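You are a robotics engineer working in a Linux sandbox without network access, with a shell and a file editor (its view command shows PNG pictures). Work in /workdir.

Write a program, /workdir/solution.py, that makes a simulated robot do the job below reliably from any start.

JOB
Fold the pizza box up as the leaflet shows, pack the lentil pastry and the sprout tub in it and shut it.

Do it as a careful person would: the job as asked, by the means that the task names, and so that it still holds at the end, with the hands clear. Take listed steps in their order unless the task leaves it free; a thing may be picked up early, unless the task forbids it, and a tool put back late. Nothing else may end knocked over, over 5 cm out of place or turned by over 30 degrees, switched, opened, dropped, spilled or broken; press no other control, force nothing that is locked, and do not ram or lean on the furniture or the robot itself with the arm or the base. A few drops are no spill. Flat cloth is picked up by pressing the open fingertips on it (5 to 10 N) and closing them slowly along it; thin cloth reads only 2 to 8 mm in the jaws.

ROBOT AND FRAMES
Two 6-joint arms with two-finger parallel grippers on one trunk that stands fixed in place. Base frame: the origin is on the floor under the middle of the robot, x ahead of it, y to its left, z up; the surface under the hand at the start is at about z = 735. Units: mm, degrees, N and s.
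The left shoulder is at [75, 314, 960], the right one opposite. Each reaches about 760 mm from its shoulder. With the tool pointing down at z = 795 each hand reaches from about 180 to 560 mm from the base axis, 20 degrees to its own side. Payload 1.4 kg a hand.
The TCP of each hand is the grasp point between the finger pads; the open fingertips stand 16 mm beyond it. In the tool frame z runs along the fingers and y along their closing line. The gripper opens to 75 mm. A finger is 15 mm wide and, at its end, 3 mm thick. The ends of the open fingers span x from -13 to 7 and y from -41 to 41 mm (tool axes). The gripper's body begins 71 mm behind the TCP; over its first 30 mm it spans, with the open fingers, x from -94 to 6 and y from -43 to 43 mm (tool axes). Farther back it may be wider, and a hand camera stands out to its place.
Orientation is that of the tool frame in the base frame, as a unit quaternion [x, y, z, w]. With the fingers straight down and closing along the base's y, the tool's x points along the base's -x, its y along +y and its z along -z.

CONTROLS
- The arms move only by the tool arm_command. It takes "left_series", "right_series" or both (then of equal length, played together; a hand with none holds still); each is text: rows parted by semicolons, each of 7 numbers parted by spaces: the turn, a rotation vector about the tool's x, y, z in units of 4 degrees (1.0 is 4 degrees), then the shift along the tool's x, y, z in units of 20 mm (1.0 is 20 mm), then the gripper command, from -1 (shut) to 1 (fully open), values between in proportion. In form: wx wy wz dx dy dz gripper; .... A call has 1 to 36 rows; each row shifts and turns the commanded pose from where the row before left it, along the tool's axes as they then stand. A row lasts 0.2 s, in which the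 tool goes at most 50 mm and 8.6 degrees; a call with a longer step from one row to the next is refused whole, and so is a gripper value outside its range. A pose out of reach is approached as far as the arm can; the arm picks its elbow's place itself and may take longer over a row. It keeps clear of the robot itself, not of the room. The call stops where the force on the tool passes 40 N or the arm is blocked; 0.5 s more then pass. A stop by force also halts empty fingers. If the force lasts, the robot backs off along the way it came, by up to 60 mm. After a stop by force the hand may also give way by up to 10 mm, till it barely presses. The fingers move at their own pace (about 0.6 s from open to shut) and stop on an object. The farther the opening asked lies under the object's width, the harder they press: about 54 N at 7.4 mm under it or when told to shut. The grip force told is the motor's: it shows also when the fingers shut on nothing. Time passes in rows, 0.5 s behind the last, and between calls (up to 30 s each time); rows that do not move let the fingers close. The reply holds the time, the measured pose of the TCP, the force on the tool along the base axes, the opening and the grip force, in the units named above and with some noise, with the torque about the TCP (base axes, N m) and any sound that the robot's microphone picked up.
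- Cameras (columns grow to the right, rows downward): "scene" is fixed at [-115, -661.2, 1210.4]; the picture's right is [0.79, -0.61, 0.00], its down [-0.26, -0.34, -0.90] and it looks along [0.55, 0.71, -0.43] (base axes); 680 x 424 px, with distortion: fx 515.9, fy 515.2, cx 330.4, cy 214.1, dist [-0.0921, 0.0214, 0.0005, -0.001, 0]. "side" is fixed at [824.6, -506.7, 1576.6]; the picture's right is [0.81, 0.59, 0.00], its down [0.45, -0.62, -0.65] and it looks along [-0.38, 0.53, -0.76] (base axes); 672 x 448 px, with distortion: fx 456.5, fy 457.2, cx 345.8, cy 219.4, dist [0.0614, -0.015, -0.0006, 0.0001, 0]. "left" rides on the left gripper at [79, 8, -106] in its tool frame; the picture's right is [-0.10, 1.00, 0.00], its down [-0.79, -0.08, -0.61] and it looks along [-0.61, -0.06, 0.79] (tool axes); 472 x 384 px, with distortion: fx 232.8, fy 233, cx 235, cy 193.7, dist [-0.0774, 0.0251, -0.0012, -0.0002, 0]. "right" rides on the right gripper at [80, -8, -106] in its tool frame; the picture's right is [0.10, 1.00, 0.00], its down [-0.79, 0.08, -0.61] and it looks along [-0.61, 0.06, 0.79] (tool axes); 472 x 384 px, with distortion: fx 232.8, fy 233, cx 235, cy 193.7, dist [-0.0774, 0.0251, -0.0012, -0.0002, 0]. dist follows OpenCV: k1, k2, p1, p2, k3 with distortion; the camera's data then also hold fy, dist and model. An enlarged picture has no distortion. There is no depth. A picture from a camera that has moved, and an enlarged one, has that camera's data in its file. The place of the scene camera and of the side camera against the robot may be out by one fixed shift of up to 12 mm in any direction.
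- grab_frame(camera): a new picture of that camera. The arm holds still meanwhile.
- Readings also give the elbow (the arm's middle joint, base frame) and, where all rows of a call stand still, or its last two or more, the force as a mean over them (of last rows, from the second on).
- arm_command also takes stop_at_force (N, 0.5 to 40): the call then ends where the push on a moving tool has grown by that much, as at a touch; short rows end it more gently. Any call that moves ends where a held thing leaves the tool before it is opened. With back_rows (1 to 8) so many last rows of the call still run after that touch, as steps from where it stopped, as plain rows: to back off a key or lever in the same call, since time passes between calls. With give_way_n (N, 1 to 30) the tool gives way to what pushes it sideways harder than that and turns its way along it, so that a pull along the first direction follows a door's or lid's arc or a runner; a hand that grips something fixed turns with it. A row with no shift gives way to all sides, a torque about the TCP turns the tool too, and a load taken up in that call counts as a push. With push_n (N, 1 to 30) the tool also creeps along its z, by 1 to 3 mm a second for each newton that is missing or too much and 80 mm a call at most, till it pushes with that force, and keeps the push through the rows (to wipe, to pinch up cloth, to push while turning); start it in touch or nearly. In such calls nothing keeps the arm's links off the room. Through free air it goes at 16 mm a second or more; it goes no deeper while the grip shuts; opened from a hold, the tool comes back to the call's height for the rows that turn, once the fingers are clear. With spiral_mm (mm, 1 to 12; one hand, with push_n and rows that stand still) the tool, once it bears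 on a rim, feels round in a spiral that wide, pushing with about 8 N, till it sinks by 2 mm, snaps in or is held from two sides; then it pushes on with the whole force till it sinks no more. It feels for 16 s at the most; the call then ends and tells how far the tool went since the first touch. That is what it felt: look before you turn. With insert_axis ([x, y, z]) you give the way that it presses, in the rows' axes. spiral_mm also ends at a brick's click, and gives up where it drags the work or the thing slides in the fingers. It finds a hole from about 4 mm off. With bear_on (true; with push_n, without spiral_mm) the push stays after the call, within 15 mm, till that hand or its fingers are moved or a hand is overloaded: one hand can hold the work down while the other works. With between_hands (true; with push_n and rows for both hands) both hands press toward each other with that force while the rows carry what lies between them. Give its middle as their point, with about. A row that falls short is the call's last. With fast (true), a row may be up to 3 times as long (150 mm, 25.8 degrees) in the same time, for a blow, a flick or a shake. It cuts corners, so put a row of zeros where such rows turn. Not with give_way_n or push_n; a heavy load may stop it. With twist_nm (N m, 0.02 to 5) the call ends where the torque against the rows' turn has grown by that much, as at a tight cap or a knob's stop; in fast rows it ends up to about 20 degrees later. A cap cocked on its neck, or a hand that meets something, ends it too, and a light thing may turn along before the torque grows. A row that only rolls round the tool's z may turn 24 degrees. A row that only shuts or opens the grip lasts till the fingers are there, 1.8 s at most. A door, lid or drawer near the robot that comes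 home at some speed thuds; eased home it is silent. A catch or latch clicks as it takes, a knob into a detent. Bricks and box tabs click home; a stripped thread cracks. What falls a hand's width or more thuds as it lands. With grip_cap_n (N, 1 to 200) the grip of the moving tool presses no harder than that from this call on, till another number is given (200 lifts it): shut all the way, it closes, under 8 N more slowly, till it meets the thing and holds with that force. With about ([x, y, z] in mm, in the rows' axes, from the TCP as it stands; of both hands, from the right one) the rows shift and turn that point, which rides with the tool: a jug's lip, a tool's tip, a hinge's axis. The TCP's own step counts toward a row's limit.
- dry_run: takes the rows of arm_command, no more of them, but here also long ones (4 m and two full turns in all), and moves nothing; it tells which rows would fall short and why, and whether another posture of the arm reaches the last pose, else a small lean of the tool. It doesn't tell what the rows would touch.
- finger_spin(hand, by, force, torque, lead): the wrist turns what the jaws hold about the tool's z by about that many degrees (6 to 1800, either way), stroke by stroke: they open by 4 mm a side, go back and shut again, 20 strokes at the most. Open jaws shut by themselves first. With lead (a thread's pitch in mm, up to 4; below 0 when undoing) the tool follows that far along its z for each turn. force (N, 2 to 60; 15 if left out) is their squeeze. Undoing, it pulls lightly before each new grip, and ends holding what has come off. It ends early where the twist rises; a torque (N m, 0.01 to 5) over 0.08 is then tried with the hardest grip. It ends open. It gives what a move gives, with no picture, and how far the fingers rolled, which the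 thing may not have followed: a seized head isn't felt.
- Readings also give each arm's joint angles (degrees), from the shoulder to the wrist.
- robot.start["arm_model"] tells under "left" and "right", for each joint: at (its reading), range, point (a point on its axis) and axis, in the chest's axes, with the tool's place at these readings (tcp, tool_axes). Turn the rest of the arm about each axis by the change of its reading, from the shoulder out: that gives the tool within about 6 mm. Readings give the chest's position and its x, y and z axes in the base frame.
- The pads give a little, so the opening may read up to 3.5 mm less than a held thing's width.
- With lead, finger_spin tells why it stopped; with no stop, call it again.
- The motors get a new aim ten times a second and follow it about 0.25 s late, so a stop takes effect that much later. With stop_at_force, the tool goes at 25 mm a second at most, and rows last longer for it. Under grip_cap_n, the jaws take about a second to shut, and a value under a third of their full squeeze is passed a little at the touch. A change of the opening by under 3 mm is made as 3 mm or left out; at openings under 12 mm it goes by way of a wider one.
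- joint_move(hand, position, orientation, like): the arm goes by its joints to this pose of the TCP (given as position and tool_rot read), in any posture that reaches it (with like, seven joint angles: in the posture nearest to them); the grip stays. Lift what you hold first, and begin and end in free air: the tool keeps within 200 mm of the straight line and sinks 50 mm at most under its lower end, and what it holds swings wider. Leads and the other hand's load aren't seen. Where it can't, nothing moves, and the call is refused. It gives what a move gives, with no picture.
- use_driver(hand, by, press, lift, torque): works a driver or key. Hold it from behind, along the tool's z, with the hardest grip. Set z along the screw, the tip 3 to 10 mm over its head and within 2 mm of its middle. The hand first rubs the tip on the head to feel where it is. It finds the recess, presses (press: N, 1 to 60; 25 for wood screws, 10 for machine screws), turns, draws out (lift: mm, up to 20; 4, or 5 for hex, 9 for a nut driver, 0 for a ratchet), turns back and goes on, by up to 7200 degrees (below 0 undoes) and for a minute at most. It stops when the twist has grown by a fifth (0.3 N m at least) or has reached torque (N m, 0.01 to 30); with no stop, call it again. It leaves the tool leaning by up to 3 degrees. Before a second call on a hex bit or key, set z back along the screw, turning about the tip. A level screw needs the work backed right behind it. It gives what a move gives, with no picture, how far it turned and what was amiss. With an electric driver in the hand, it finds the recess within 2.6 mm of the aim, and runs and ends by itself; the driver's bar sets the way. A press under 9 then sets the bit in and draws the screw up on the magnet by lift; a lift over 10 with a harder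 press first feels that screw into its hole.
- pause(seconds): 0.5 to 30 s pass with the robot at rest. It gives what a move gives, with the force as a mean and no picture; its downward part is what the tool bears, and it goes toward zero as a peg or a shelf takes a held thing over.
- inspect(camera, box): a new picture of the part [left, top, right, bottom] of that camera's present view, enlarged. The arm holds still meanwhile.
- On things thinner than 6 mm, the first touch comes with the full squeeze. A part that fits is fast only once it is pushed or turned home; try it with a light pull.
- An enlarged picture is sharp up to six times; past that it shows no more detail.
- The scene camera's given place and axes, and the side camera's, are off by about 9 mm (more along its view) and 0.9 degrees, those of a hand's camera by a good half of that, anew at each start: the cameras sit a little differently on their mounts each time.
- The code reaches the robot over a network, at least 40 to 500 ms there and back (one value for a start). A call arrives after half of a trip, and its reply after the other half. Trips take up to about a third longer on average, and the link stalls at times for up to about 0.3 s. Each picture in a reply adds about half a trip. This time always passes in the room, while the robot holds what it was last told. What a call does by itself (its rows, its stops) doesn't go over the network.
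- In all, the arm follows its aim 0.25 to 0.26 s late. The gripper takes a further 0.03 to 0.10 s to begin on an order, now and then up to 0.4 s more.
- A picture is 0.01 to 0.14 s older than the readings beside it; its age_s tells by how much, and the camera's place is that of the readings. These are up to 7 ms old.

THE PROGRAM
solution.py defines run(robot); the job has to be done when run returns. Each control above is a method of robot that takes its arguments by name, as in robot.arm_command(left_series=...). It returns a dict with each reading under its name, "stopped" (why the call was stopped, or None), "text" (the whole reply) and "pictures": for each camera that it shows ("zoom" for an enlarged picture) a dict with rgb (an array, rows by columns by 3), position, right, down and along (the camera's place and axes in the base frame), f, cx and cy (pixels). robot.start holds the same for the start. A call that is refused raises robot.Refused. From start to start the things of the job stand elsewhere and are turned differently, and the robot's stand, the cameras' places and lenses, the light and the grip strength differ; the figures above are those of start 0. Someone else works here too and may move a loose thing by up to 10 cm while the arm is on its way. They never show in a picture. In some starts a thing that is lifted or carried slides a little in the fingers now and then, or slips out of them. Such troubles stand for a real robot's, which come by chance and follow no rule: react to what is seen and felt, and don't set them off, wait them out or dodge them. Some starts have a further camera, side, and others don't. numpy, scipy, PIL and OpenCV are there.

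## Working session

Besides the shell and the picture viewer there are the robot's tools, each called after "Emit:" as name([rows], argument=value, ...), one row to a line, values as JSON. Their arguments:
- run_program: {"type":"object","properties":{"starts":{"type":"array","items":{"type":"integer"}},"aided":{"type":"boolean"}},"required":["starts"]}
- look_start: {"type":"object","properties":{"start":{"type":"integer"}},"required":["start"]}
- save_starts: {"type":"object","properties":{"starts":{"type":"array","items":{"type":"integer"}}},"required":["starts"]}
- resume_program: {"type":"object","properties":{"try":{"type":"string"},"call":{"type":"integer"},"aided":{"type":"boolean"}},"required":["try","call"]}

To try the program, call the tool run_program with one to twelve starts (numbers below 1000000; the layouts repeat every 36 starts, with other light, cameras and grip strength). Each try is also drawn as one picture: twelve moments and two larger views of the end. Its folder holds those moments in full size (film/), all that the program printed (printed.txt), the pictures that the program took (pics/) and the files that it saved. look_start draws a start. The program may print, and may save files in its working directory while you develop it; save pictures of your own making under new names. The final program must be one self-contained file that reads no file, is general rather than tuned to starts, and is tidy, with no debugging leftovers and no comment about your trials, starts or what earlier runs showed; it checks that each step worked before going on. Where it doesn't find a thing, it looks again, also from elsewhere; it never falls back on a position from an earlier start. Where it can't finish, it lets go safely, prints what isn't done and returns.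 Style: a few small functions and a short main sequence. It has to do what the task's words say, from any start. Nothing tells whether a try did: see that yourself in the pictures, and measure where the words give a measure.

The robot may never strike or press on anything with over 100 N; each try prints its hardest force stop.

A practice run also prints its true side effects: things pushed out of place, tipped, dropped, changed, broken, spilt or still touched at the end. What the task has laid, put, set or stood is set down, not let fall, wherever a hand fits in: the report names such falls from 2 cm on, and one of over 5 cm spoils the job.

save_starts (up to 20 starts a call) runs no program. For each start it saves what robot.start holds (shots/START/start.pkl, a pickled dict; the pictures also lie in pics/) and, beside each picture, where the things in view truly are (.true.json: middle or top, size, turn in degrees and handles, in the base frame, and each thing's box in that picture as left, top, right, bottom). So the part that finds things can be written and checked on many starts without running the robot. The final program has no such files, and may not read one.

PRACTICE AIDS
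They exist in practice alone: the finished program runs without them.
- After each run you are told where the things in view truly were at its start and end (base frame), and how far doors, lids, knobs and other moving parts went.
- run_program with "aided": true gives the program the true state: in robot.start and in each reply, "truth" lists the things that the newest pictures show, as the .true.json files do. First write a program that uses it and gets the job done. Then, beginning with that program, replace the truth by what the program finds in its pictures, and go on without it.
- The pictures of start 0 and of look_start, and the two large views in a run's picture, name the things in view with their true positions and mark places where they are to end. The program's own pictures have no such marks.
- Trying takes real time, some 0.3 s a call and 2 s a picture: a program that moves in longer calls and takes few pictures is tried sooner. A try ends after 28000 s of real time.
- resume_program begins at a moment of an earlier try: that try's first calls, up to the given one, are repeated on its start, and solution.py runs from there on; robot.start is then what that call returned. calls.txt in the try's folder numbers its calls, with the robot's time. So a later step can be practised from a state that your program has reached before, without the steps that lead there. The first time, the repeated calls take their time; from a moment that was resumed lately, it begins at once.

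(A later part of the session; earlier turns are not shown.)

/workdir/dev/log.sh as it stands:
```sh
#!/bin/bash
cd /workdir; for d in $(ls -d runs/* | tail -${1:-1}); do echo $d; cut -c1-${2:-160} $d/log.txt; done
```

Emit:
resume_program(try="033_start32", call=173, aided=true)

```text
start 32: the program ran to its end; ended at 341 s after 70 calls; force stops 1, the hardest at 40 N; side effects: none; picture: runs/034_start32/film.png
truly, at the start (base frame, mm): pizza box middle [417.0, -25.0, 736.0], turned 175.0 degrees; lentil pastry middle [325.0, 228.0, 749.0], turned -87.0 degrees; pizza box inside top [417.0, -26.0, 738.0], turned 175.0 degrees; sprout tub middle [452.0, 219.0, 752.0], turned -93.0 degrees; pizza box right back ear middle [297.0, -129.0, 736.0], turned to 0.0 degrees (shut 90.0, open 0.0); pizza box right side middle [307.0, -14.0, 736.0], turned to 0.0 degrees (shut 90.0, open 0.0); pizza box back wall middle [407.0, -140.0, 736.0], turned to -0.0 degrees (shut 90.0, open 0.0); pizza box right lid wing middle [296.0, -244.0, 736.0], turned to 0.0 degrees (shut 90.0, open 0.0); pizza box right front ear middle [318.0, 102.0, 736.0], turned to -0.0 degrees (shut 90.0, open 0.0); pizza box inner wall middle [433.0, 145.0, 736.0], turned to 0.0 degrees (shut 90.0, open 0.0); pizza box lid middle [396.0, -250.0, 736.0], turned to 0.0 degrees (shut 90.0, open 0.0); pizza box front wall middle [428.0, 91.0, 736.0], turned to -0.0 degrees (shut 90.0, open 0.0); pizza box wall top middle [431.0, 118.0, 736.0], turned to -0.0 degrees (shut 90.0, open 0.0); pizza box left back ear middle [517.0, -150.0, 736.0], turned to 0.0 degrees (shut 90.0, open 0.0); pizza box left side middle [528.0, -35.0, 736.0], turned to 0.0 degrees (shut 90.0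, open 0.0); pizza box left lid wing middle [496.0, -263.0, 736.0], turned to 0.0 degrees (shut 90.0, open 0.0)
truly, at the end (base frame, mm): pizza box middle [393.0, -92.0, 736.0], turned 170.0 degrees; lentil pastry middle [325.0, 228.0, 749.0], turned -87.0 degrees; pizza box inside top [393.0, -93.0, 738.0], turned 170.0 degrees; sprout tub middle [452.0, 219.0, 752.0], turned -93.0 degrees; pizza box lid middle [353.0, -314.0, 737.0], turned to -0.1 degrees (shut 90.0, open 0.0); pizza box lid flap middle [334.0, -419.0, 737.0], turned to 0.0 degrees (shut 90.0, open 0.0); pizza box right lid wing middle [253.0, -300.0, 737.0], turned to 0.1 degrees (shut 90.0, open 0.0); pizza box left lid wing middle [452.0, -335.0, 737.0], turned to 0.5 degrees (shut 90.0, open 0.0); pizza box right back ear middle [309.0, -174.0, 766.0], turned to 73.0 degrees (shut 90.0, open 0.0); pizza box back wall middle [373.0, -206.0, 737.0], turned to 0.1 degrees (shut 90.0, open 0.0); pizza box left back ear middle [441.0, -197.0, 765.0], turned to 76.4 degrees (shut 90.0, open 0.0); pizza box right side middle [302.0, -75.0, 760.0], turned to 74.9 degrees (shut 90.0, open 0.0); pizza box left side middle [483.0, -108.0, 760.0], turned to 78.0 degrees (shut 90.0, open 0.0); pizza box inner wall middle [423.0, 76.0, 737.0], turned to 0.7 degrees (shut 90.0, open 0.0); pizza box right front ear middle [325.0, 40.0, 760.0], turned to 4.2 degrees (shut 90.0, open 0.0); pizza box wall top middle [419.0, 49.0, 737.0], turned to -0.5 degrees (shut 90.0, open 0.0)
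truly, parts that move: pizza box right back ear turns from 90 (shut) to 0 (open) degrees: 0 at the start, -1.4 to 142.6 on the way, 73 at the end; pizza box right side turns from 90 (shut) to 0 (open) degrees: 0 at the start, 0 to 114.8 on the way, 74.9 at the end; pizza box back wall turns from 90 (shut) to 0 (open) degrees: -0 at the start, -0.9 to 1.6 on the way, 0.1 at the end; pizza box right lid wing turns from 90 (shut) to 0 (open) degrees: 0 at the start, 0 to 0.1 on the way, 0.1 at the end; pizza box right front ear turns from 90 (shut) to 0 (open) degrees: -0 at the start, -1.2 to 16.2 on the way, 4.2 at the end; pizza box inner wall turns from 90 (shut) to 0 (open) degrees: 0 at the start, 0 to 2.6 on the way, 0.7 at the end; pizza box lid turns from 90 (shut) to 0 (open) degrees: 0 at the start, -0.5 to 0.1 on the way, -0.1 at the end; pizza box front wall turns from 90 (shut) to 0 (open) degrees: -0 at the start, -6.5 to 1.1 on the way, 0.1 at the end
```

```bash
cd /workdir; dev/log.sh 1 190
```

```text
runs/034_start32
start [396, -94, -11, 737, 0] {'far': 81, 'near': 77}
   planted right tip [ -1.8 -49.5  -1.7] told [ -0.  -50.  -12.5] F [ 0.8 -6.5 28.4] open 0.0  
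ear near front ear left room 22
   pushed left tip [-88.7 104.1  26.2] told [-64.5  56.6  24. ] F [ 4.3 10.9 12.6] open 0.0  
  top [396, -93, -11, 739, 1] {'near front ear': 16, 'front': -6, 'near': 115, 'top': 3, 'far': 81, 'inner': 3}
  rest [396, -93, -11, 736, 0] {'near front ear': 4, 'far': 81, 'near': 81}
ear far front ear left room 29
   pushed left tip [74.1 58.2 27.3] told [53.8 51.8 24. ] F [-1.6  3.2  3. ] open 0.0  
  top [395, -93, -11, 736, 0] {'far': 126, 'near': 81, 'near front ear': 4}
  rest [394, -91, -10, 736, 0] {'far front ear': 4, 'far': 83, 'near': 81, 'near front ear': 4}
SAVED fe call 205
   planted left tip [-1.5 48.6 -2.2] told [ -0.   50.  -16.8] F [ 3.5  4.1 22.8] open 0.0  
ear near back ear right room 18
   pushed right tip [-66.6 -59.8  22.9] told [-67.5 -57.3  24. ] F [-0.2 -0.7  1.1] open 0.0  
  top [393, -91, -10, 736, 0] {'near back ear': 143, 'near': 83, 'far': 83, 'far front ear': 4, 'near front ear': 4}
  rest [393, -91, -10, 736, 0] {'near back ear': 73, 'far': 83, 'far front ear': 4, 'near': 75, 'near front ear': 4}
ear far back ear right room 28
   pushed right tip [ 40.1 -61.5  21.8] told [ 40.2 -52.7  24. ] F [-4.8 -4.   3.5] open 0.0  
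  top [393, -92, -10, 736, 0] {'far back ear': 150, 'far': 92, 'far front ear': 4, 'near': 75, 'near front ear': 4, 'near back ear': 73}
  rest [393, -92, -10, 736, 0] {'far back ear': 76, 'far': 78, 'far front ear': 4, 'near': 75, 'near front ear': 4, 'near back ear': 73}
end [393, -92, -10, 736, 0] {'near back ear': 73, 'far back ear': 76, 'near': 75, 'far': 78, 'near front ear': 4}
SAVED ears call 243
```

```bash
cd /workdir; ls; wc -l src/*.py dev/*.py; ls runs | tail -5
```

```text
__pycache__
dev
pics
runs
shots
solution.py
src
start0
    99 src/a_geo.py
    49 src/b_kin.py
    92 src/c_belief.py
    53 src/d_vision.py
   116 src/e_fit.py
   137 src/f_rig.py
    46 src/h_fold.py
   114 dev/dlib.py
    22 dev/e1.py
    23 dev/e10.py
    34 dev/e11.py
    10 dev/e12.py
    14 dev/e13.py
    16 dev/e14.py
     9 dev/e15.py
     5 dev/e16.py
     8 dev/e17.py
    20 dev/e2.py
    14 dev/e3.py
    17 dev/e4.py
    15 dev/e5.py
    19 dev/e6.py
    27 dev/e7.py
    25 dev/e8.py
    44 dev/e9.py
     9 dev/face.py
    39 dev/fkfit.py
    21 dev/geo.py
    25 dev/k1.py
    21 dev/kfit.py
    15 dev/kfit2.py
    13 dev/lay.py
    18 dev/lay2.py
    21 dev/lib0.py
    43 dev/mock.py
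    10 dev/mont.py
    56 dev/p1.py
    29 dev/p2.py
    42 dev/pinch.py
    18 dev/probe.py
    29 dev/probefit.py
    18 dev/rect.py
     5 dev/st.py
     2 dev/state.py
    13 dev/summ.py
    16 dev/t1.py
    38 dev/t2.py
    29 dev/t3.py
    24 dev/t4.py
    15 dev/top.py
    76 dev/v0.py
  1673 total
030_start32
031_start32
032_start32
033_start32
034_start32
```

```bash
cd /workdir; cat src/a_geo.py src/b_kin.py src/c_belief.py
```

```text
import cv2
import numpy as np
from scipy.ndimage import map_coordinates
from scipy.spatial.transform import Rotation

X, Y, Z = np.eye(3)
HANDS = ("left", "right")
OTHER = {"left": "right", "right": "left"}


# ---------------------------------------------------------------- geometry

def unit(v):
    v = np.asarray(v, float)
    return v / np.linalg.norm(v, axis=-1, keepdims=True)


def turn(axis, degrees):
    return Rotation.from_rotvec(unit(axis) * np.radians(degrees)).as_matrix()


def rotvec(R):
    return np.degrees(Rotation.from_matrix(R).as_rotvec())


def from_rotvec(degrees):
    return Rotation.from_rotvec(np.radians(degrees)).as_matrix()


def pose(R=np.eye(3), p=(0, 0, 0)):
    T = np.eye(4)
    T[:3, :3], T[:3, 3] = R, p
    return T


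def inv(T):
    return pose(T[:3, :3].T, -T[:3, :3].T @ T[:3, 3])


def apply(T, points):
    return np.asarray(points, float) @ T[:3, :3].T + T[:3, 3]


def about(point, R):
    return pose(R, point - R @ np.asarray(point, float))


# ---------------------------------------------------------------- the blank
# Box frame: origin under the middle of the base, x to the far side wall, y to the front wall.

CARD = 2.8
SIDE_X, END_Y, EAR_Y, WALL = 86.5, 91.5, 88.3, 48.2
WING_X, WING, LID, FLAP = 82.0, 40.0, 173.0, 39.8
NEAR, FAR = -1, 1
SIDE = {NEAR: "near", FAR: "far"}


def blank_panels():
    """name -> parent, a point on its crease, the way it extends from there, its flat outline."""
    def both(half):
        return half + [(-x, y) for x, y in half[::-1]]

    top, lid = END_Y + WALL, -END_Y - WALL
    panels = {
        "base": (None, (0, 0), Y, both([(SIDE_X, -END_Y), (SIDE_X, END_Y)])),
        "front": ("base", (0, END_Y), Y, both([(87.7, END_Y), (87.7, top)])),
        "top": ("front", (0, top), Y, both([(84.3, top), (84.3, 146.4)])),
        "inner": ("top", (0, 146.4), Y, both([(84.3, 146.4), (81.5, 191.7), (66, 191.7), (63.5, 194.3),
                                              (33, 194.3), (30.5, 191.7)])),
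        "back": ("base", (0, -END_Y), -Y, both([(87.3, -END_Y), (87.3, lid)])),
        "lid": ("back", (0, lid), -Y, both([(83.3, lid), (83.3, lid - LID)])),
        "flap": ("lid", (0, lid - LID), -Y, both([(77, lid - LID), (65.5, lid - LID - FLAP)])),
    }
    for s, side in SIDE.items():
        def mirrored(outline):
            return [(s * x, y) for x, y in outline]

        edge = SIDE_X + WALL
        panels[side] = ("base", (s * SIDE_X, 0), s * X,
                        mirrored([(SIDE_X, -EAR_Y), (edge, -EAR_Y), (edge, EAR_Y), (SIDE_X, EAR_Y)]))
        for e, end, tip in ((1, "front", 147.2), (-1, "back", 142.7)):
            outline = [(132.7, EAR_Y), (132.7, tip - 20), (122.5, tip), (90.2, tip), (90.2, EAR_Y)]
            panels[f"{side} {end} ear"] = (side, (0, e * EAR_Y), e * Y, mirrored([(x, e * y) for x, y in outline]))
        panels[f"{side} wing"] = ("lid", (s * WING_X, 0), s * X, mirrored([
            (WING_X, -305.5), (122.2, -290.7), (122.2, -189.6), (114.5, -174), (106.5, -161.5), (98.5, -153),
            (89.5, -147.3), (WING_X, -146)]))
    return panels


PANELS = blank_panels()


def panel_poses(angles):
    """Where each panel's flat outline goes, in the box frame, when the creases stand at these angles."""
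    poses = {"base": np.eye(4)}
    for name, (parent, point, way, _) in PANELS.items():
        if parent:
            poses[name] = poses[parent] @ about((*point, CARD / 2), turn(np.cross(way, Z), angles.get(name, 0)))
    return poses


# ---------------------------------------------------------------- the arms' geometry

TABLE = 735.0
LIMITS = np.array([[-148, 173], [-88, 118], [2, 175], [-88, 88], [2, 178], [-118, 118]], float)
UPPER_ARM, FOREARM, WRIST, TCP = 264.0, np.array([-60.0, 0, 245]), 74.0, np.array([44.0, 0, 166.3])
OPEN = 75.0
MOUNT = {"left": pose(turn(Z, 95.6) @ turn(X, -37.74), (79.5, 7.8, -107.4)),
         "right": pose(turn(Z, 84.4) @ turn(X, -37.74), (79.5, -7.8, -105.8))}


def arm_base(hand):
    sign = 1 if hand == "right" else -1
    return sign, np.array([60.0, -300 * sign, 960])


def arm_frames(hand, q):
    """The frames of the six joints and of the tool."""
    sign, base = arm_base(hand)
    links = [pose(turn(Z, sign * q[0]), base), pose(turn(Y, q[1]), 20 * X), pose(turn(Y, q[2]), UPPER_ARM * Z),
             pose(turn(Y, q[3]), FOREARM), pose(turn(X, sign * (q[4] - 90)), WRIST * Z),
             pose(turn(Z, sign * q[5])), pose(p=TCP)]
    for i in range(1, len(links)):
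        links[i] = links[i - 1] @ links[i]
    return links


def arm_joints(hand, tool):
    """The joint angles for a tool pose, and the room (degrees) left to their limits: below 0 is out of reach."""
    sign, base = arm_base(hand)
    wrist = apply(tool, -TCP) - base
    heading = np.degrees(np.arctan2(wrist[1], wrist[0]))
    R = turn(Z, -heading) @ tool[:3, :3]
    pitch, lean, roll = np.arctan2(R[0, 2], R[2, 2]), -np.arcsin(np.clip(R[1, 2], -1, 1)), np.arctan2(R[1, 0], R[1, 1])
    out, up = np.hypot(*wrist[:2]) - 20 - WRIST * np.sin(pitch), wrist[2] - WRIST * np.cos(pitch)
    fore = np.linalg.norm(FOREARM)
    cosine = (out ** 2 + up ** 2 - UPPER_ARM ** 2 - fore ** 2) / (2 * UPPER_ARM * fore)
    bend = np.arccos(np.clip(cosine, -1, 1))
    shoulder = np.arctan2(out, up) - np.arctan2(fore * np.sin(bend), UPPER_ARM + fore * np.cos(bend))
    elbow = bend + np.arctan2(-FOREARM[0], FOREARM[2])
    q = np.degrees([0, shoulder, elbow, pitch % (2 * np.pi) - shoulder - elbow, sign * lean, sign * roll])
    q += [sign * heading, 0, 0, 0, 90, 0]
    stretch = (0.97 - cosine) * 100
    return q, min((q - LIMITS[:, 0]).min(), (LIMITS[:, 1] - q).min(), stretch)


def tool_pose(reply, hand):
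    return pose(Rotation.from_quat(reply[hand + "_tool_rot"]).as_matrix(), reply[hand + "_position"])


# ---------------------------------------------------------------- what is known, and how well

CREASES = [name for name in PANELS if name != "base"]
SLACK = np.array([1.0, 1.0, 1.0, 0.3, 0.3, 0.3])


def nudge(x):
    return pose(from_rotvec(x[3:]), x[:3])


class Belief:
    """A Kalman filter over the box, its creases, the arms' reading errors and the cameras' mounts."""

    def __init__(self):
        spreads = {"box": [30, 30, 10], "creases": [0.05] * len(CREASES)}
        for camera in ("scene", "side"):
            spreads[camera] = [9, 9, 9, 0.8, 0.8, 0.8]
        for hand in HANDS:
            spreads[hand + " joints"] = [1.2, 1.5, 2, 3, 2, 3]
            spreads[hand + " base"] = [10, 8, 8]
            spreads[hand + " slack"] = SLACK
            spreads[hand + " mount"] = [5, 4, 5, 0.5, 0.5, 0.5]
        ends = np.cumsum([len(s) for s in spreads.values()])
        self.at = {name: np.arange(end - len(s), end) for (name, s), end in zip(spreads.items(), ends)}
        self.at.update({name: self.at["creases"][i:i + 1] for i, name in enumerate(CREASES)})
        self.x = np.zeros(ends[-1])
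        self.P = np.diag(np.concatenate(list(spreads.values())) ** 2.0)

    def __getitem__(self, name):
        return self.x[self.at[name]]

    def expect(self, name, value, spread):
        """Forget what was known of this part and take it to be `value`, give or take `spread`."""
        i = self.at[name]
        self.x[i] = value
        self.P[i, :] = self.P[:, i] = 0
        self.P[i, i] = np.square(spread)

    def loosen(self, name, spread):
        i = self.at[name]
        self.P[i, i] += np.square(spread)

    def spread(self, name):
        return np.sqrt(np.diag(self.P)[self.at[name]])

    def box(self):
        x, y, yaw = self["box"]
        return pose(turn(Z, yaw), (x, y, TABLE))

    def angles(self):
        return dict(zip(CREASES, self["creases"]))

    def tool(self, hand, read):
        """Where the tool truly is when it reads like this."""
        q = arm_joints(hand, read)[0]
        T = arm_frames(hand, q + self[hand + " joints"])[-1]
        slack = self[hand + " slack"]
        return pose(from_rotvec(slack[3:]) @ T[:3, :3], T[:3, 3] + self[hand + " base"] + slack[:3])

    def reading(self, hand, tool):
        """What the tool has to read to be truly at this pose, and the room to the joints' limits there."""
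        slack = self[hand + " slack"]
        T = pose(from_rotvec(-slack[3:]) @ tool[:3, :3], tool[:3, 3] - self[hand + " base"] - slack[:3])
        q, room = arm_joints(hand, T)
        read = arm_frames(hand, q - self[hand + " joints"])[-1]
        return read, min(room, arm_joints(hand, read)[1])

    def camera(self, view):
        if view.name not in HANDS:
            return view.pose @ nudge(self[view.name])
        return self.tool(view.name, view.pose @ inv(MOUNT[view.name])) @ self.mount(view.name)

    def mount(self, hand):
        return MOUNT[hand] @ nudge(self[hand + " mount"])

    def slopes(self, f, names):
        """The slopes of f() along the named parts of the state."""
        here = f()
        J = np.zeros((len(here), len(self.x)))
        for i in np.concatenate([self.at[name] for name in names]):
            self.x[i] += 0.01
            J[:, i] = (f() - here) / 0.01
            self.x[i] -= 0.01
        return J

    def correct(self, J, miss, noise):
        K = self.P @ J.T @ np.linalg.inv(J @ self.P @ J.T + np.eye(len(miss)) * np.square(noise))
        self.x += K @ miss
        self.P -= K @ J @ self.P
        self.P = (self.P + self.P.T) / 2
```

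```bash
cd /workdir; cat src/f_rig.py src/h_fold.py dev/dlib.py
```

```text
# ---------------------------------------------------------------- moving

TIP = np.array([0, 0, 16.0])
HAND_CORNERS = np.array([(0, -41, 16), (0, 41, 16), (-94, 43, -71), (-94, -43, -71), (6, 43, -71), (6, -43, -71),
                         (100, 0, -106), (-44, 0, -166), (-94, 0, -130)])
TRUNK_X, TRUNK_Z = 165, 915
CLEAR = 110


class Trouble(Exception):
    """The job can't go on."""


def between(A, B, share):
    w = rotvec(B[:3, :3] @ A[:3, :3].T)
    return pose(from_rotvec(w * share) @ A[:3, :3], A[:3, 3] + (B[:3, 3] - A[:3, 3]) * share)


def gap(A, B):
    """How far apart two poses are: mm, degrees."""
    return np.linalg.norm(B[:3, 3] - A[:3, 3]), np.linalg.norm(rotvec(A[:3, :3].T @ B[:3, :3]))


def shifted(T, by):
    return pose(p=by) @ T


def tip_height(T, opening):
    """How far the lowest corner of the fingertips is above the table."""
    return apply(T, [(x, y * (opening / 2 + 3), TIP[2]) for x in (-6, 6) for y in (-1, 1)])[:, 2].min() - TABLE


def in_steps(start, path, step):
    """The poses of a path, no more than `step` mm and 7 degrees apart."""
    steps = []
    for A, B in zip([start] + path, path):
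        mm, degrees = gap(A, B)
        count = max(1, int(np.ceil(max(mm / step, degrees / 7))))
        steps += [between(A, B, (i + 1) / count) for i in range(count)]
    return steps


class Rig:
    """The robot, with its newest readings and the poses that its hands were last told."""

    def __init__(self, robot):
        self.robot, self.now, self.belief = robot, robot.start, Belief()
        self.aim = {hand: tool_pose(self.now, hand) for hand in HANDS}
        self.opening = {hand: min(OPEN, self.now[hand + "_opening"]) for hand in HANDS}

    def tool(self, hand):
        """The hand's true pose in the base frame."""
        return self.belief.tool(hand, tool_pose(self.now, hand))

    def told(self, hand):
        return self.belief.tool(hand, self.aim[hand])

    def force(self, hand):
        return np.array(self.now[hand + "_force"])

    def width(self, hand):
        return self.now[hand + "_opening"]

    def room(self, hand, poses):
        """How freely the arm reaches all of these poses: below 0 it doesn't."""
        corners = np.concatenate([apply(T, HAND_CORNERS) for T in poses])
        trunk = np.maximum(corners[:, 0] - TRUNK_X, corners[:, 2] - TRUNK_Z).min()
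        return min(trunk, *(self.belief.reading(hand, T)[1] for T in poses))

    def row(self, hand, T, opening):
        """The row that leads to this true pose; the hand's aim goes along."""
        read = self.belief.reading(hand, T)[0]
        D, self.aim[hand], self.opening[hand] = inv(self.aim[hand]) @ read, read, np.clip(opening, 0, OPEN)
        numbers = *rotvec(D[:3, :3]) / 4, *D[:3, 3] / 20, 2 * self.opening[hand] / OPEN - 1
        return " ".join(f"{v:.5f}" for v in numbers)

    def play(self, tracks, step=30, **options):
        """Lead one or both hands through lists of (true pose, opening). Returns why they were stopped, or None."""
        steps = {}
        for hand, track in tracks.items():
            before = [self.told(hand)] + [T for T, _ in track]
            steps[hand] = [(U, opening) for A, (B, opening) in zip(before, track) for U in in_steps(A, [B], step)]
        count = max(map(len, steps.values()))
        for first in range(0, count, 36):
            series = {hand + "_series": ";".join(self.row(hand, *track[min(i, len(track) - 1)])
                                                 for i in range(first, min(first + 36, count)))
                      for hand, track in steps.items()}
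            self.now = self.robot.arm_command(**series, **options)
            if self.now["stopped"]:
                self.aim.update({hand: tool_pose(self.now, hand) for hand in tracks})
                break
        return self.now["stopped"]

    def move(self, hand, path, opening=None, **options):
        opening = self.opening[hand] if opening is None else opening
        return self.play({hand: [(T, opening) for T in path]}, **options)

    def go(self, hand, path, opening=None, step=30):
        """Move through free air and make sure that the hand arrives."""
        for _ in range(4):
            stopped = self.move(hand, path, opening, step=step)
            mm, degrees = gap(self.tool(hand), path[-1])
            if mm < 2.2 and degrees < 1.2:
                return
            path, self.aim[hand] = path[-1:], tool_pose(self.now, hand)
        if stopped or mm > 5:
            raise Trouble(f"the {hand} hand did not get where it has to go")

    def raised(self, hand, T, height):
        """This pose, lifted till both fingertips are at the height, and drawn in as far as the arm needs."""
        T = shifted(T, Z * max(0, height - tip_height(T, OPEN)))
        tip = apply(T, TIP)
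        axis = np.cross(unit((tip - arm_base(hand)[1]) * (1, 1, 0)), Z)
        leaning = [about(tip, turn(axis, degrees)) @ T for degrees in sorted(range(-30, 61, 3), key=abs)]
        return next((U for U in leaning if self.room(hand, [U]) > 6), T)

    def travel(self, hand, path, opening=None, height=CLEAR):
        """Rise, swing over by the joints to above the path's first pose, and go down along the path."""
        self.move(hand, [self.raised(hand, self.told(hand), height)])
        above = self.raised(hand, path[0], height)
        a, b = (arm_joints(hand, T)[0] for T in (self.told(hand), above))
        count = int(np.abs(b - a).max() / 6) + 1
        swing = [arm_frames(hand, a + (b - a) * i / count)[-1] for i in range(1, count + 1)]
        swing = [shifted(T, Z * max(0, TABLE + height - 10 - apply(T, HAND_CORNERS)[:, 2].min())) for T in swing]
        self.go(hand, swing + [above, path[0]], opening, step=40)
        if path[1:]:
            self.go(hand, path[1:], step=10)

    def park(self, hand):
        self.travel(hand, [pose(np.diag([-1.0, 1, -1]), (330, -350 * arm_base(hand)[0], 930))])

    def picture(self, camera, box=None):
        if box is None:
            return View(camera, self.robot.grab_frame(camera=camera)["pictures"][camera])
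        return View(camera, self.robot.inspect(camera=camera, box=[int(v) for v in box])["pictures"]["zoom"])


# ---------------------------------------------------------------- working a crease

def panel_length(name):
    _, point, way, outline = PANELS[name]
    return ((np.array(outline) - point) @ way[:2]).max()


class Stance:
    """A hand astride a crease. Places are (out, up) from the crease; at angle 90 the fingers point straight down."""

    def __init__(self, belief, name, hand, side, along, lean):
        self.belief, self.name, self.hand, self.side, self.along, self.lean = belief, name, hand, side, along, lean
        self.locate()

    def locate(self):
        parent, point, way, _ = PANELS[self.name]
        line = np.cross(Z, way)
        crease = pose(np.column_stack([way, line, Z]), np.array([*point, CARD / 2]) + np.abs(line) * self.along)
        self.frame = self.belief.box() @ panel_poses(self.belief.angles())[parent] @ crease

    def pose(self, angle, out, up, finger=0.0):
        """The pose that has the tip of a finger (its offset from the middle, outward) at this place."""
        R = turn(Y, 90 - angle) @ turn(X, -self.lean) @ np.column_stack([self.side * Y, self.side * X, -Z])
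        return self.frame @ pose(R, (out, 0, up) - R @ (TIP + Y * self.side * finger))

    def holding(self, angle, radius):
        """The pose that holds the panel by its faces, the tips this far from the crease."""
        return self.pose(angle, radius * np.cos(np.radians(angle)), radius * np.sin(np.radians(angle)))

    def read(self, T, finger=0.0):
        """The angle of a pose and the place of its fingertip."""
        T = inv(self.frame) @ T
        out, _, up = apply(T, TIP + Y * self.side * finger)
        return 90 - np.degrees(np.arctan2(-T[2, 1] * self.side, T[0, 1] * self.side)), out, up


def best_stance(rig, name, alongs, leans, poses, hands=HANDS):
    """The stance in which the arm has most room for the poses that it has to take."""
    def merit(stance):
        room = rig.room(stance.hand, poses(stance))
        return min(room, 8) + room / 20 - abs(stance.lean) / 10 - abs(stance.along - np.mean(alongs)) / 50

    return max((Stance(rig.belief, name, hand, side, along, lean)
                for hand in hands for side in (1, -1) for along in alongs for lean in leans), key=merit)
# development helpers (appended to experiments)
import json, pickle, time
from PIL import Image
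np.set_printoptions(precision=1,suppress=True,linewidth=200)
DOWN=np.diag([-1.,1,-1])
def read(r,h): return pose(Rotation.from_quat(r[h+'_tool_rot']).as_matrix(),r[h+'_position'])
def drows(A,B,g,step=30,tn=7,n=None):
    D=inv(A)@B
    w=Rotation.from_matrix(D[:3,:3]).as_rotvec()
    n=n or max(1,int(np.ceil(max(np.linalg.norm(D[:3,3])/step,np.degrees(np.linalg.norm(w))/tn))))
    return [list(np.degrees(w/n)/4)+list(Rotation.from_rotvec(w*i/n).as_matrix().T@D[:3,3]/n/20)+[g] for i in range(n)]
def txt(rs): return '; '.join(' '.join(f'{v:.5f}' for v in r) for r in rs)
NAMES={'pizza box right side':'near','pizza box left side':'far','pizza box right front ear':'near front ear','pizza box left front ear':'far front ear','pizza box right back ear':'near back ear','pizza box left back ear':'far back ear','pizza box front wall':'front','pizza box wall top':'top','pizza box inner wall':'inner','pizza box back wall':'back','pizza box lid':'lid','pizza box lid flap':'flap','pizza box right lid wing':'near wing','pizza box left lid wing':'far wing'}
def truth(r):
    T={t['name']:t for t in r.get('truth') or []}
    out={NAMES[k]:t['now'] for k,t in T.items() if k in NAMES}
    b=T.get('pizza box')
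    box=None
    if b: box=[b['centre'][0],b['centre'][1],(b['yaw']%360)-180,b['centre'][2],b['tilt']]
    return box,out
def overlay(belief,view,sc=1):
    poses,seen,points,out,along,free=edge_points(belief,view)
    im=cv2.resize(np.uint8(view.rgb),None,fx=sc,fy=sc,interpolation=cv2.INTER_CUBIC)
    for p in view.pixels(apply(seen,points[free])): cv2.circle(im,tuple(np.round((p+.5)*sc-.5).astype(int)),1 if sc>1 else 0,(255,0,0),-1)
    return im
def tool_at(rig,p,z,x,tip=(0,0,16)):
    """true pose: tool point `tip` at box point p, fingers along z, camera side toward x (box frame)"""
    z=unit(z); x=unit(np.asarray(x,float)-z*(z@x))
    R=np.column_stack([x,np.cross(z,x),z])
    return rig.belief.box()@pose(R,np.asarray(p,float)-R@tip)
def zoom(rig,cam,p,mm=150):
    v=rig.fixed[cam]
    P=apply(inv(rig.belief.camera(v))@rig.belief.box(),p); uv=v.pixels(P); h=mm*v.focal[0]/P[2]
    b=[max(0,uv[0]-h),max(0,uv[1]-h*.63),min(v.size[0],uv[0]+h),min(v.size[1],uv[1]+h*.63)]
    r=rig.robot.inspect(camera=cam,box=[int(x) for x in b]); return r
def show(rig,tag,p=(0,0,20),mm=170,cams=('scene','side')):
    A={};box=None
    for cam in cams:
        r=zoom(rig,cam,p,mm); b,a=truth(r); A.update(a); box=b or box
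    print(tag,box and [round(v) for v in box],{k:round(v) for k,v in A.items() if abs(v)>=2.5}); return box,A
def where(rig,h,tag='',tip=(0,0,16)):
    B=inv(rig.belief.box())
    print('  ',tag,h,'tip',apply(B@rig.tool(h),tip),'told',apply(B@rig.told(h),tip),'F',B[:3,:3]@rig.force(h),'open',rig.now[h+'_opening'],rig.now['stopped'] or '',[l for l in rig.now['text'].split('\n') if 'sound' in l or 'heard' in l] or '')
def save(rig,name):
    fx={c:dict(position=v.pose[:3,3],right=v.pose[:3,0],down=v.pose[:3,1],along=v.pose[:3,2],f=v.focal[0],fy=v.focal[1],cx=v.centre[0],cy=v.centre[1],dist=v.dist,size=v.size) for c,v in rig.fixed.items()}
    extra={k:v for k,v in rig.__dict__.items() if k not in ('robot','now','belief','fixed')}
    pickle.dump((rig.belief.x,rig.belief.P,extra,fx),open(name+'.pkl','wb')); print('SAVED',name,'call',rig.robot.n+CALL0)
CALL0=0
def calibrate(rig):
    b=rig.belief; rig.fixed={c:View(c,p) for c,p in rig.robot.start['pictures'].items() if c not in HANDS}
    box,_=truth(rig.robot.start); b.expect('box',box[:3],[.5,.5,.4])
    for h in ('right','left'):
        sg=1 if h=='right' else -1; V=[];Zs=[]
        for k,(p,z,x) in enumerate((((-30,-40*sg,140),(0,0,-1),(-1,-.5*sg,0)),((-20,-40*sg,90),(.3,.3*sg,-1),(-1,.3*sg,0)),((-30,-30*sg,110),(-.2,.3*sg,-1),(-.3,-sg,0)))):
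            rig.go(h,[leaned(rig,h,tool_at(rig,p,z,x))]); Zs.append(rig.picture(h,(125, 90, 345, 255))); V.append(rig.picture(h))
        ok=find_mount(b,h,Zs); out=[]
        for v in V:
            b.expect(h+' slack',0,SLACK); res,i=fit_box(b,v,(40,30,24,24,16,12,8,5,3,3)); out.append('%d/%d'%((res<1.2).sum(),len(res)))
        print(h,ok,b[h+' mount'],out,b[h+' joints'],b[h+' base'])
        rig.park(h)
import builtins
_LOG=open('log.txt','w')
def print(*a,**k): builtins.print(*a,**k,file=_LOG,flush=True)
def leaned(rig,h,T,room=6,tip=(0,0,16)):
    p=apply(T,tip); ax=np.cross(unit((p-arm_base(h)[1])*(1,1,0)),Z)
    for a in range(0,60,2):
        U=about(p,turn(ax,a))@T
        if rig.belief.reading(h,U)[1]>=room: return U
    raise Trouble('no lean')

class Spy:
    def __init__(s,robot): s.r=robot; s.start=robot.start; s.Refused=robot.Refused; s.n=0; s.f=open('spy.txt','w'); s.raw=open('raw.pkl','wb'); s.rig=None
    def __getattr__(s,name):
        def f(**kw):
            s.n+=1; r=getattr(s.r,name)(**kw)
            keep=[l for l in r['text'].split('\n') if not l.startswith(('chest','left_','right_','t:','left joints','right joints'))]
            builtins.print(s.n,name,{k:(v.count(';')+1 if k.endswith('series') else v) for k,v in kw.items()},r.get('t'),[(h[0],r[h+'_position'],r[h+'_force'],r[h+'_opening']) for h in HANDS if h+'_series' in kw and name!='dry_run'],keep if name not in ('grab_frame','inspect') else '',file=s.f,flush=True)
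            keep=[l for l in keep if l and not l.startswith('stops so far')]
            if name in ('arm_command','pause') and keep: print('   #',s.n,' | '.join(keep)[:200])
            if name=='arm_command' and s.rig is not None: pickle.dump((dict(s.rig.aim),{k:v for k,v in r.items() if k not in ('truth','pictures')},kw),s.raw); s.raw.flush()
            return r
        return f
def resume(robot):
    import base64,zlib
    rig=Rig(Spy(robot)); rig.belief.x,rig.belief.P,extra,fx=pickle.loads(zlib.decompress(base64.b64decode(STATE))); rig.__dict__.update(extra); rig.robot.rig=rig
    rig.fixed={c:View(c,{**d,'rgb':np.zeros((d['size'][1],d['size'][0],3),np.uint8)}) for c,d in fx.items()}
    return rig
def tips(rig,h,tag=''):
    B=inv(rig.belief.box()); o=rig.now[h+'_opening']; T=B@rig.tool(h)
    print('  ',tag,h,apply(T,(0,-o/2,16)),apply(T,(0,o/2,16)),'o',o,'g',rig.now[h+'_grasp_force'],'F',(B[:3,:3]@rig.force(h)).round(),'lag',(apply(B@rig.told(h),(0,0,16))-apply(T,(0,0,16))).round())

def sync(rig,tag,p=(0,0,20),mm=250,cams=('scene',)):
    box,A=show(rig,tag,p,mm,cams)
    if box: rig.belief.expect('box',box[:3],[.5,.5,.4])
    for k,v in A.items(): rig.belief.expect(k,v,.1)
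    return A

def clear(rig,poses):
    def row(A,B):
        D=inv(A)@B; return " ".join(f"{v:.5f}" for v in (*rotvec(D[:3,:3])/4,*D[:3,3]/20,1))
    S={}
    for h,path in poses.items():
        R=[rig.aim[h]]+[rig.belief.reading(h,T)[0] for T in path]; S[h+'_series']=';'.join(row(a,b) for a,b in zip(R,R[1:]))
    t=rig.robot.dry_run(**S)['text']; print('   dry',t[:130]); return 'in reach' in t

def begin(robot):
    rig=Rig(Spy(robot)); rig.robot.rig=rig; calibrate(rig); return rig
def note(rig,st,tag,finger=0):
    h=st.hand; a=st.read(rig.tool(h),finger); b=st.read(rig.told(h),finger)
    print('   %s e %.1f at %.1f %.1f | told %+.0f %+.0f %+.0f'%(tag,*a,*(np.array(b)-a)),'o',rig.width(h),'g',rig.now[h+'_grasp_force'],'F',(st.frame[:3,:3].T@rig.force(h)).round(),rig.now['stopped'] or '')
def peek(rig,st,tag,upd=False,cams=('scene',)):
    p=apply(inv(rig.belief.box())@st.frame,(0,0,20))
    return (sync if upd else show)(rig,tag,p,200 if upd else 110,cams)
def desc(st): return f'{st.name} {st.hand} side {st.side} along {st.along} lean {st.lean}'
```

```bash
cd /workdir; cat dev/p1.py dev/p2.py dev/e15.py dev/e17.py dev/go.sh dev/log.sh dev/st.py
```

```text
def pry(rig,name,alongs,tilt,cap,press=27,length=None,step=5,hands=HANDS):
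    L=length or panel_length(name); th=sum(rig.belief[n][0] for n in ([name,'top'] if name=='inner' else [name]))
    reach=L*np.cos(np.radians(th))+CARD/2*np.sin(np.radians(th)); a=67-reach
    st=best_stance(rig,name,alongs,[0],lambda s:[s.pose(e,-a,up,-34) for e,up in ((88,20),(88,-10),(90+tilt,-12))],hands)
    h=st.hand; print('pry',desc(st),'from %.0f'%th,'room %.0f'%rig.room(h,[st.pose(90+tilt,-a,-12,-34)]))
    T=lambda e,up,o: st.pose(e,-a-.7*max(0,e-90),CARD/2+up,-o/2)
    rig.travel(h,[T(88.3,35,75),T(88.3,9,75)],75)
    up=-press/2.3; rig.move(h,[T(88.3,up,75)],step=6); up+=(rig.force(h)[2]-press)/2.5
    rig.move(h,[T(88.3,up,72)]+[T(88.3,up,67)]*4,0,grip_cap_n=7.5); note(rig,st,'closed',-rig.width(h)/2)
    e=88.3; rig.move(h,[T(e,up,rig.width(h))],0,grip_cap_n=cap); o0=rig.width(h)
    for goal in np.linspace(90,90+tilt,int(np.ceil(tilt/step))+1)[1:]:
        up+=(rig.force(h)[2]-press)/4-.2*step
        behind=e-st.read(rig.tool(h))[0]; e=goal+np.clip(behind,-6,6)
        rig.move(h,[T(e,up,rig.width(h)-.8)],0); note(rig,st,'tilt',-rig.width(h)/2)
        if rig.width(h)<35 or rig.now['stopped']: break
    peek(rig,st,'  top')
    o=rig.width(h)
    e1,out,_=st.read(rig.tool(h),-o/2); U=lambda e,up: st.pose(e,out,up,-o/2-7)
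    rig.play({h:[(T(e,up,o),o+8),(between(T(e,up,o+14),U(e1,2),.5),o+14),(U(e1,4),o+14),(U(e1-4,14),o+14),(U(100,45),o+14)]},grip_cap_n=200)
    peek(rig,st,'  rest',True)
def swing(rig,name,alongs,top,length=None,hands=HANDS,hold=0):
    L=length or panel_length(name); th=sum(rig.belief[n][0] for n in ([name,'top'] if name=='inner' else [name]))
    e0=max(th,min(th+38,75))
    st=best_stance(rig,name,alongs,range(-30,31,10),lambda s:[s.holding(e,r) for e,r in ((e0,65),(e0,20),(90,25),(top,25))],hands)
    h=st.hand; print('swing',desc(st),'from %.0f'%th,'room',[round(rig.room(h,[st.holding(e,25)])) for e in (e0,90,top)])
    s,c=np.sin(np.radians(e0)),np.cos(np.radians(e0)); edge=L*np.array([np.cos(np.radians(th)),np.sin(np.radians(th))])
    along=np.array([c,s]); out=np.array([s,-c])
    depth=28
    while tip_height(st.pose(e0,*(edge-depth*along+6*out)),0)<2.5: depth-=.5
    o=min(75,2*(depth*np.tan(np.radians(e0-th))+9))
    tipB=edge-depth*along
    rig.travel(h,[st.pose(e0,*(tipB+6*out+k*along),o/2) for k in (25,0)],o); note(rig,st,'astride depth %.0f'%depth,o/2)
    track=[]
    for t in np.linspace(th,e0,7 if e0-th>15 else 2):
        edge=L*np.array([np.cos(np.radians(t)),np.sin(np.radians(t))]); w=depth*np.sin(np.radians(e0-t))+2
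        track.append((st.pose(e0,*(edge-depth*along),w/2),w-2))
    track+=[(track[-1][0],0)]*2
    rig.play({h:track}); note(rig,st,'gripped'); peek(rig,st,'  gripped',True)
    if not 1<rig.width(h)<5: rig.move(h,[st.holding(e0,80)],40); return None
    st.locate(); r=np.hypot(*st.read(rig.tool(h))[1:])
    rig.move(h,[st.holding(e,r-1.5) for e in np.linspace(e0,top,14)]); note(rig,st,'top r %.0f'%r); peek(rig,st,'  top')
    if hold: rig.robot.pause(seconds=hold)
    back=.62*(top-12)
    rig.move(h,[st.holding(e,r) for e in np.linspace(top,back,10)]); st.r=r; st.e=back
    return st
def let_go(rig,st):
    if globals().get('MOCK'): rig.belief.expect(st.name,st.e,.1)
    rig.play({st.hand:[(rig.told(st.hand),25)]*2+[(st.holding(st.e,70),25)]}); peek(rig,st,'  rest',True)
def slide_box(rig,st,place):
    D=pose(turn(Z,place[2]),(*place[:2],TABLE))@inv(rig.belief.box()); T=rig.told(st.hand)
    rig.go(st.hand,[shifted(T,(0,0,2)),shifted(D@T,(0,0,2)),D@T],step=15); rig.belief.expect('box',place,[3,3,2]); peek(rig,st,'  slid',True); st.locate()
def lift(rig,name,alongs,goal=23,**kw):
    for k in range(5):
        th=sum(rig.belief[n][0] for n in ([name,'top'] if name=='inner' else [name]))
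        if th>=goal or (globals().get('MOCK') and k==2): rig.belief.expect(name,max(th,goal) if name!='inner' else rig.belief[name][0],.1); return
        pry(rig,name,alongs,*((21,14) if th<4 else (30,11)),**kw)
FINGER=np.array([(x,y,z) for y in (-3.5,3.5) for x,z in ((6,16),(-4.5,16),(6,-9),(-30,-9))])
def upright(rig,lean_x,lean_y,yaw=0):
    """box-frame rotation: fingers down, camera to the robot; the wrist leans toward the robot by lean_x and to +y by lean_y"""
    return turn(X,-lean_y)@turn(Y,-lean_x)@turn(Z,yaw)@DOWN
def at(rig,R,p,point=TIP): return rig.belief.box()@pose(R,np.asarray(p,float)-R@point)
def plant(rig,h,y,press=28,x=0):
    sg=-arm_base(h)[0]
    R=max((upright(rig,lx,sg*12) for lx in (0,8,16,24)),key=lambda R:min(8,rig.room(h,[at(rig,R,(x,y,z)) for z in (-10,50)])))
    rig.travel(h,[at(rig,R,(x,y,z)) for z in (40,12)],0)
    z=CARD-press/2.5; rig.move(h,[at(rig,R,(x,y,z))],step=6)
    for k in range(2):
        z+=(rig.force(h)[2]-press)/3; rig.move(h,[at(rig,R,(x,y,z))])
    where(rig,h,'planted')
def unplant(rig,h):
    rig.move(h,[shifted(rig.tool(h),(0,0,z)) for z in (3,15,60)])
def push_ear(rig,h,s,e,top=155):
    name=f"{SIDE[s]} {'front' if e>0 else 'back'} ear"; wall=min(rig.belief[SIDE[s]][0],90)
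    def path(R):
        out=[]
        for phi in [-20]+list(np.linspace(0,top,12)):
            c=np.array([s*(SIDE_X+40*np.cos(np.radians(wall))*max(0,1-phi/200)),e*EAR_Y,0])
            way=np.array([-s*np.sin(np.radians(phi)),e*np.cos(np.radians(phi)),0]); n=np.array([-s*np.cos(np.radians(phi)),-e*np.sin(np.radians(phi)),0])
            P=FINGER@R.T-R@TIP; d=P@n; w=np.exp((d-d.max())/4); touch=(w@P/w.sum()); touch=touch+n*(d.max()-touch@n)
            p=c+36*way-touch-n*CARD/2; p[2]=24; out.append(at(rig,R,p))
        return [shifted(out[0],(0,0,45))]+out
    R=max((upright(rig,lx,e*12,yw) for yw in (0,-30*e,-60*e) for lx in (0,8,-8,16,-16,24)),key=lambda R:min(8,rig.room(h,path(R))))
    P=path(R); print('ear',name,h,'room %.0f'%rig.room(h,P))
    rig.travel(h,P[:2],0); rig.move(h,P[2:],step=10); where(rig,h,'pushed'); show(rig,'  top',(s*60,e*80,20),120,('scene','side'))
    rig.move(h,P[-2:-8:-1]+[shifted(P[-7],(0,0,50))],step=15); sync(rig,'  rest',(0,0,20),250,('scene','side'))
def run(robot):
    rig=begin(robot); save(rig,'cal')
    lift(rig,'near',(-60,-30,0,30,60)); save(rig,'near1')
    let_go(rig,swing(rig,'near',(-50,-25,0,25,50),100))
    st=swing(rig,'near',(-50,-25,0,25,50),138,hold=10)
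    slide_box(rig,st,(385,-110,-10)); let_go(rig,st); rig.park(st.hand); save(rig,'near')
    lift(rig,'far',(-60,-30,0,30,60)); save(rig,'far1')
    let_go(rig,swing(rig,'far',(-50,-25,0,25,50),100))
    let_go(rig,swing(rig,'far',(-50,-25,0,25,50),142,hold=10)); save(rig,'far')
def run(robot):
    rig=resume(robot); sync(rig,'start',cams=('scene','side'))
    plant(rig,'right',-50)
    for s in (NEAR,FAR): push_ear(rig,'left',s,1)
    unplant(rig,'right'); rig.park('right'); save(rig,'fe')
    plant(rig,'left',50)
    for s in (NEAR,FAR): push_ear(rig,'right',s,-1)
    unplant(rig,'left'); rig.park('right'); rig.park('left'); sync(rig,'end',cams=('scene','side')); save(rig,'ears')
#!/bin/bash
# go.sh START files... : build and check in the mock
cd /workdir; n=$1; shift; dev/mk.sh "$@" && python3 dev/mock.py $n 2>&1 | tail -4
#!/bin/bash
cd /workdir; for d in $(ls -d runs/* | tail -${1:-1}); do echo $d; cut -c1-${2:-160} $d/log.txt; done
"""st.py RUN NAME : write dev/state.py holding the saved belief, print the call number"""
import sys,re,base64,zlib,glob
run=glob.glob(f'/workdir/runs/{sys.argv[1]}*')[0]
n=re.findall(rf'SAVED {sys.argv[2]} call (\d+)',open(run+'/log.txt').read())[-1]
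open('/workdir/dev/state.py','w').write(f"STATE={base64.b64encode(zlib.compress(open(f'{run}/{sys.argv[2]}.pkl','rb').read()))!r}\nCALL0={n}\n"); print(run,'call',n)
```

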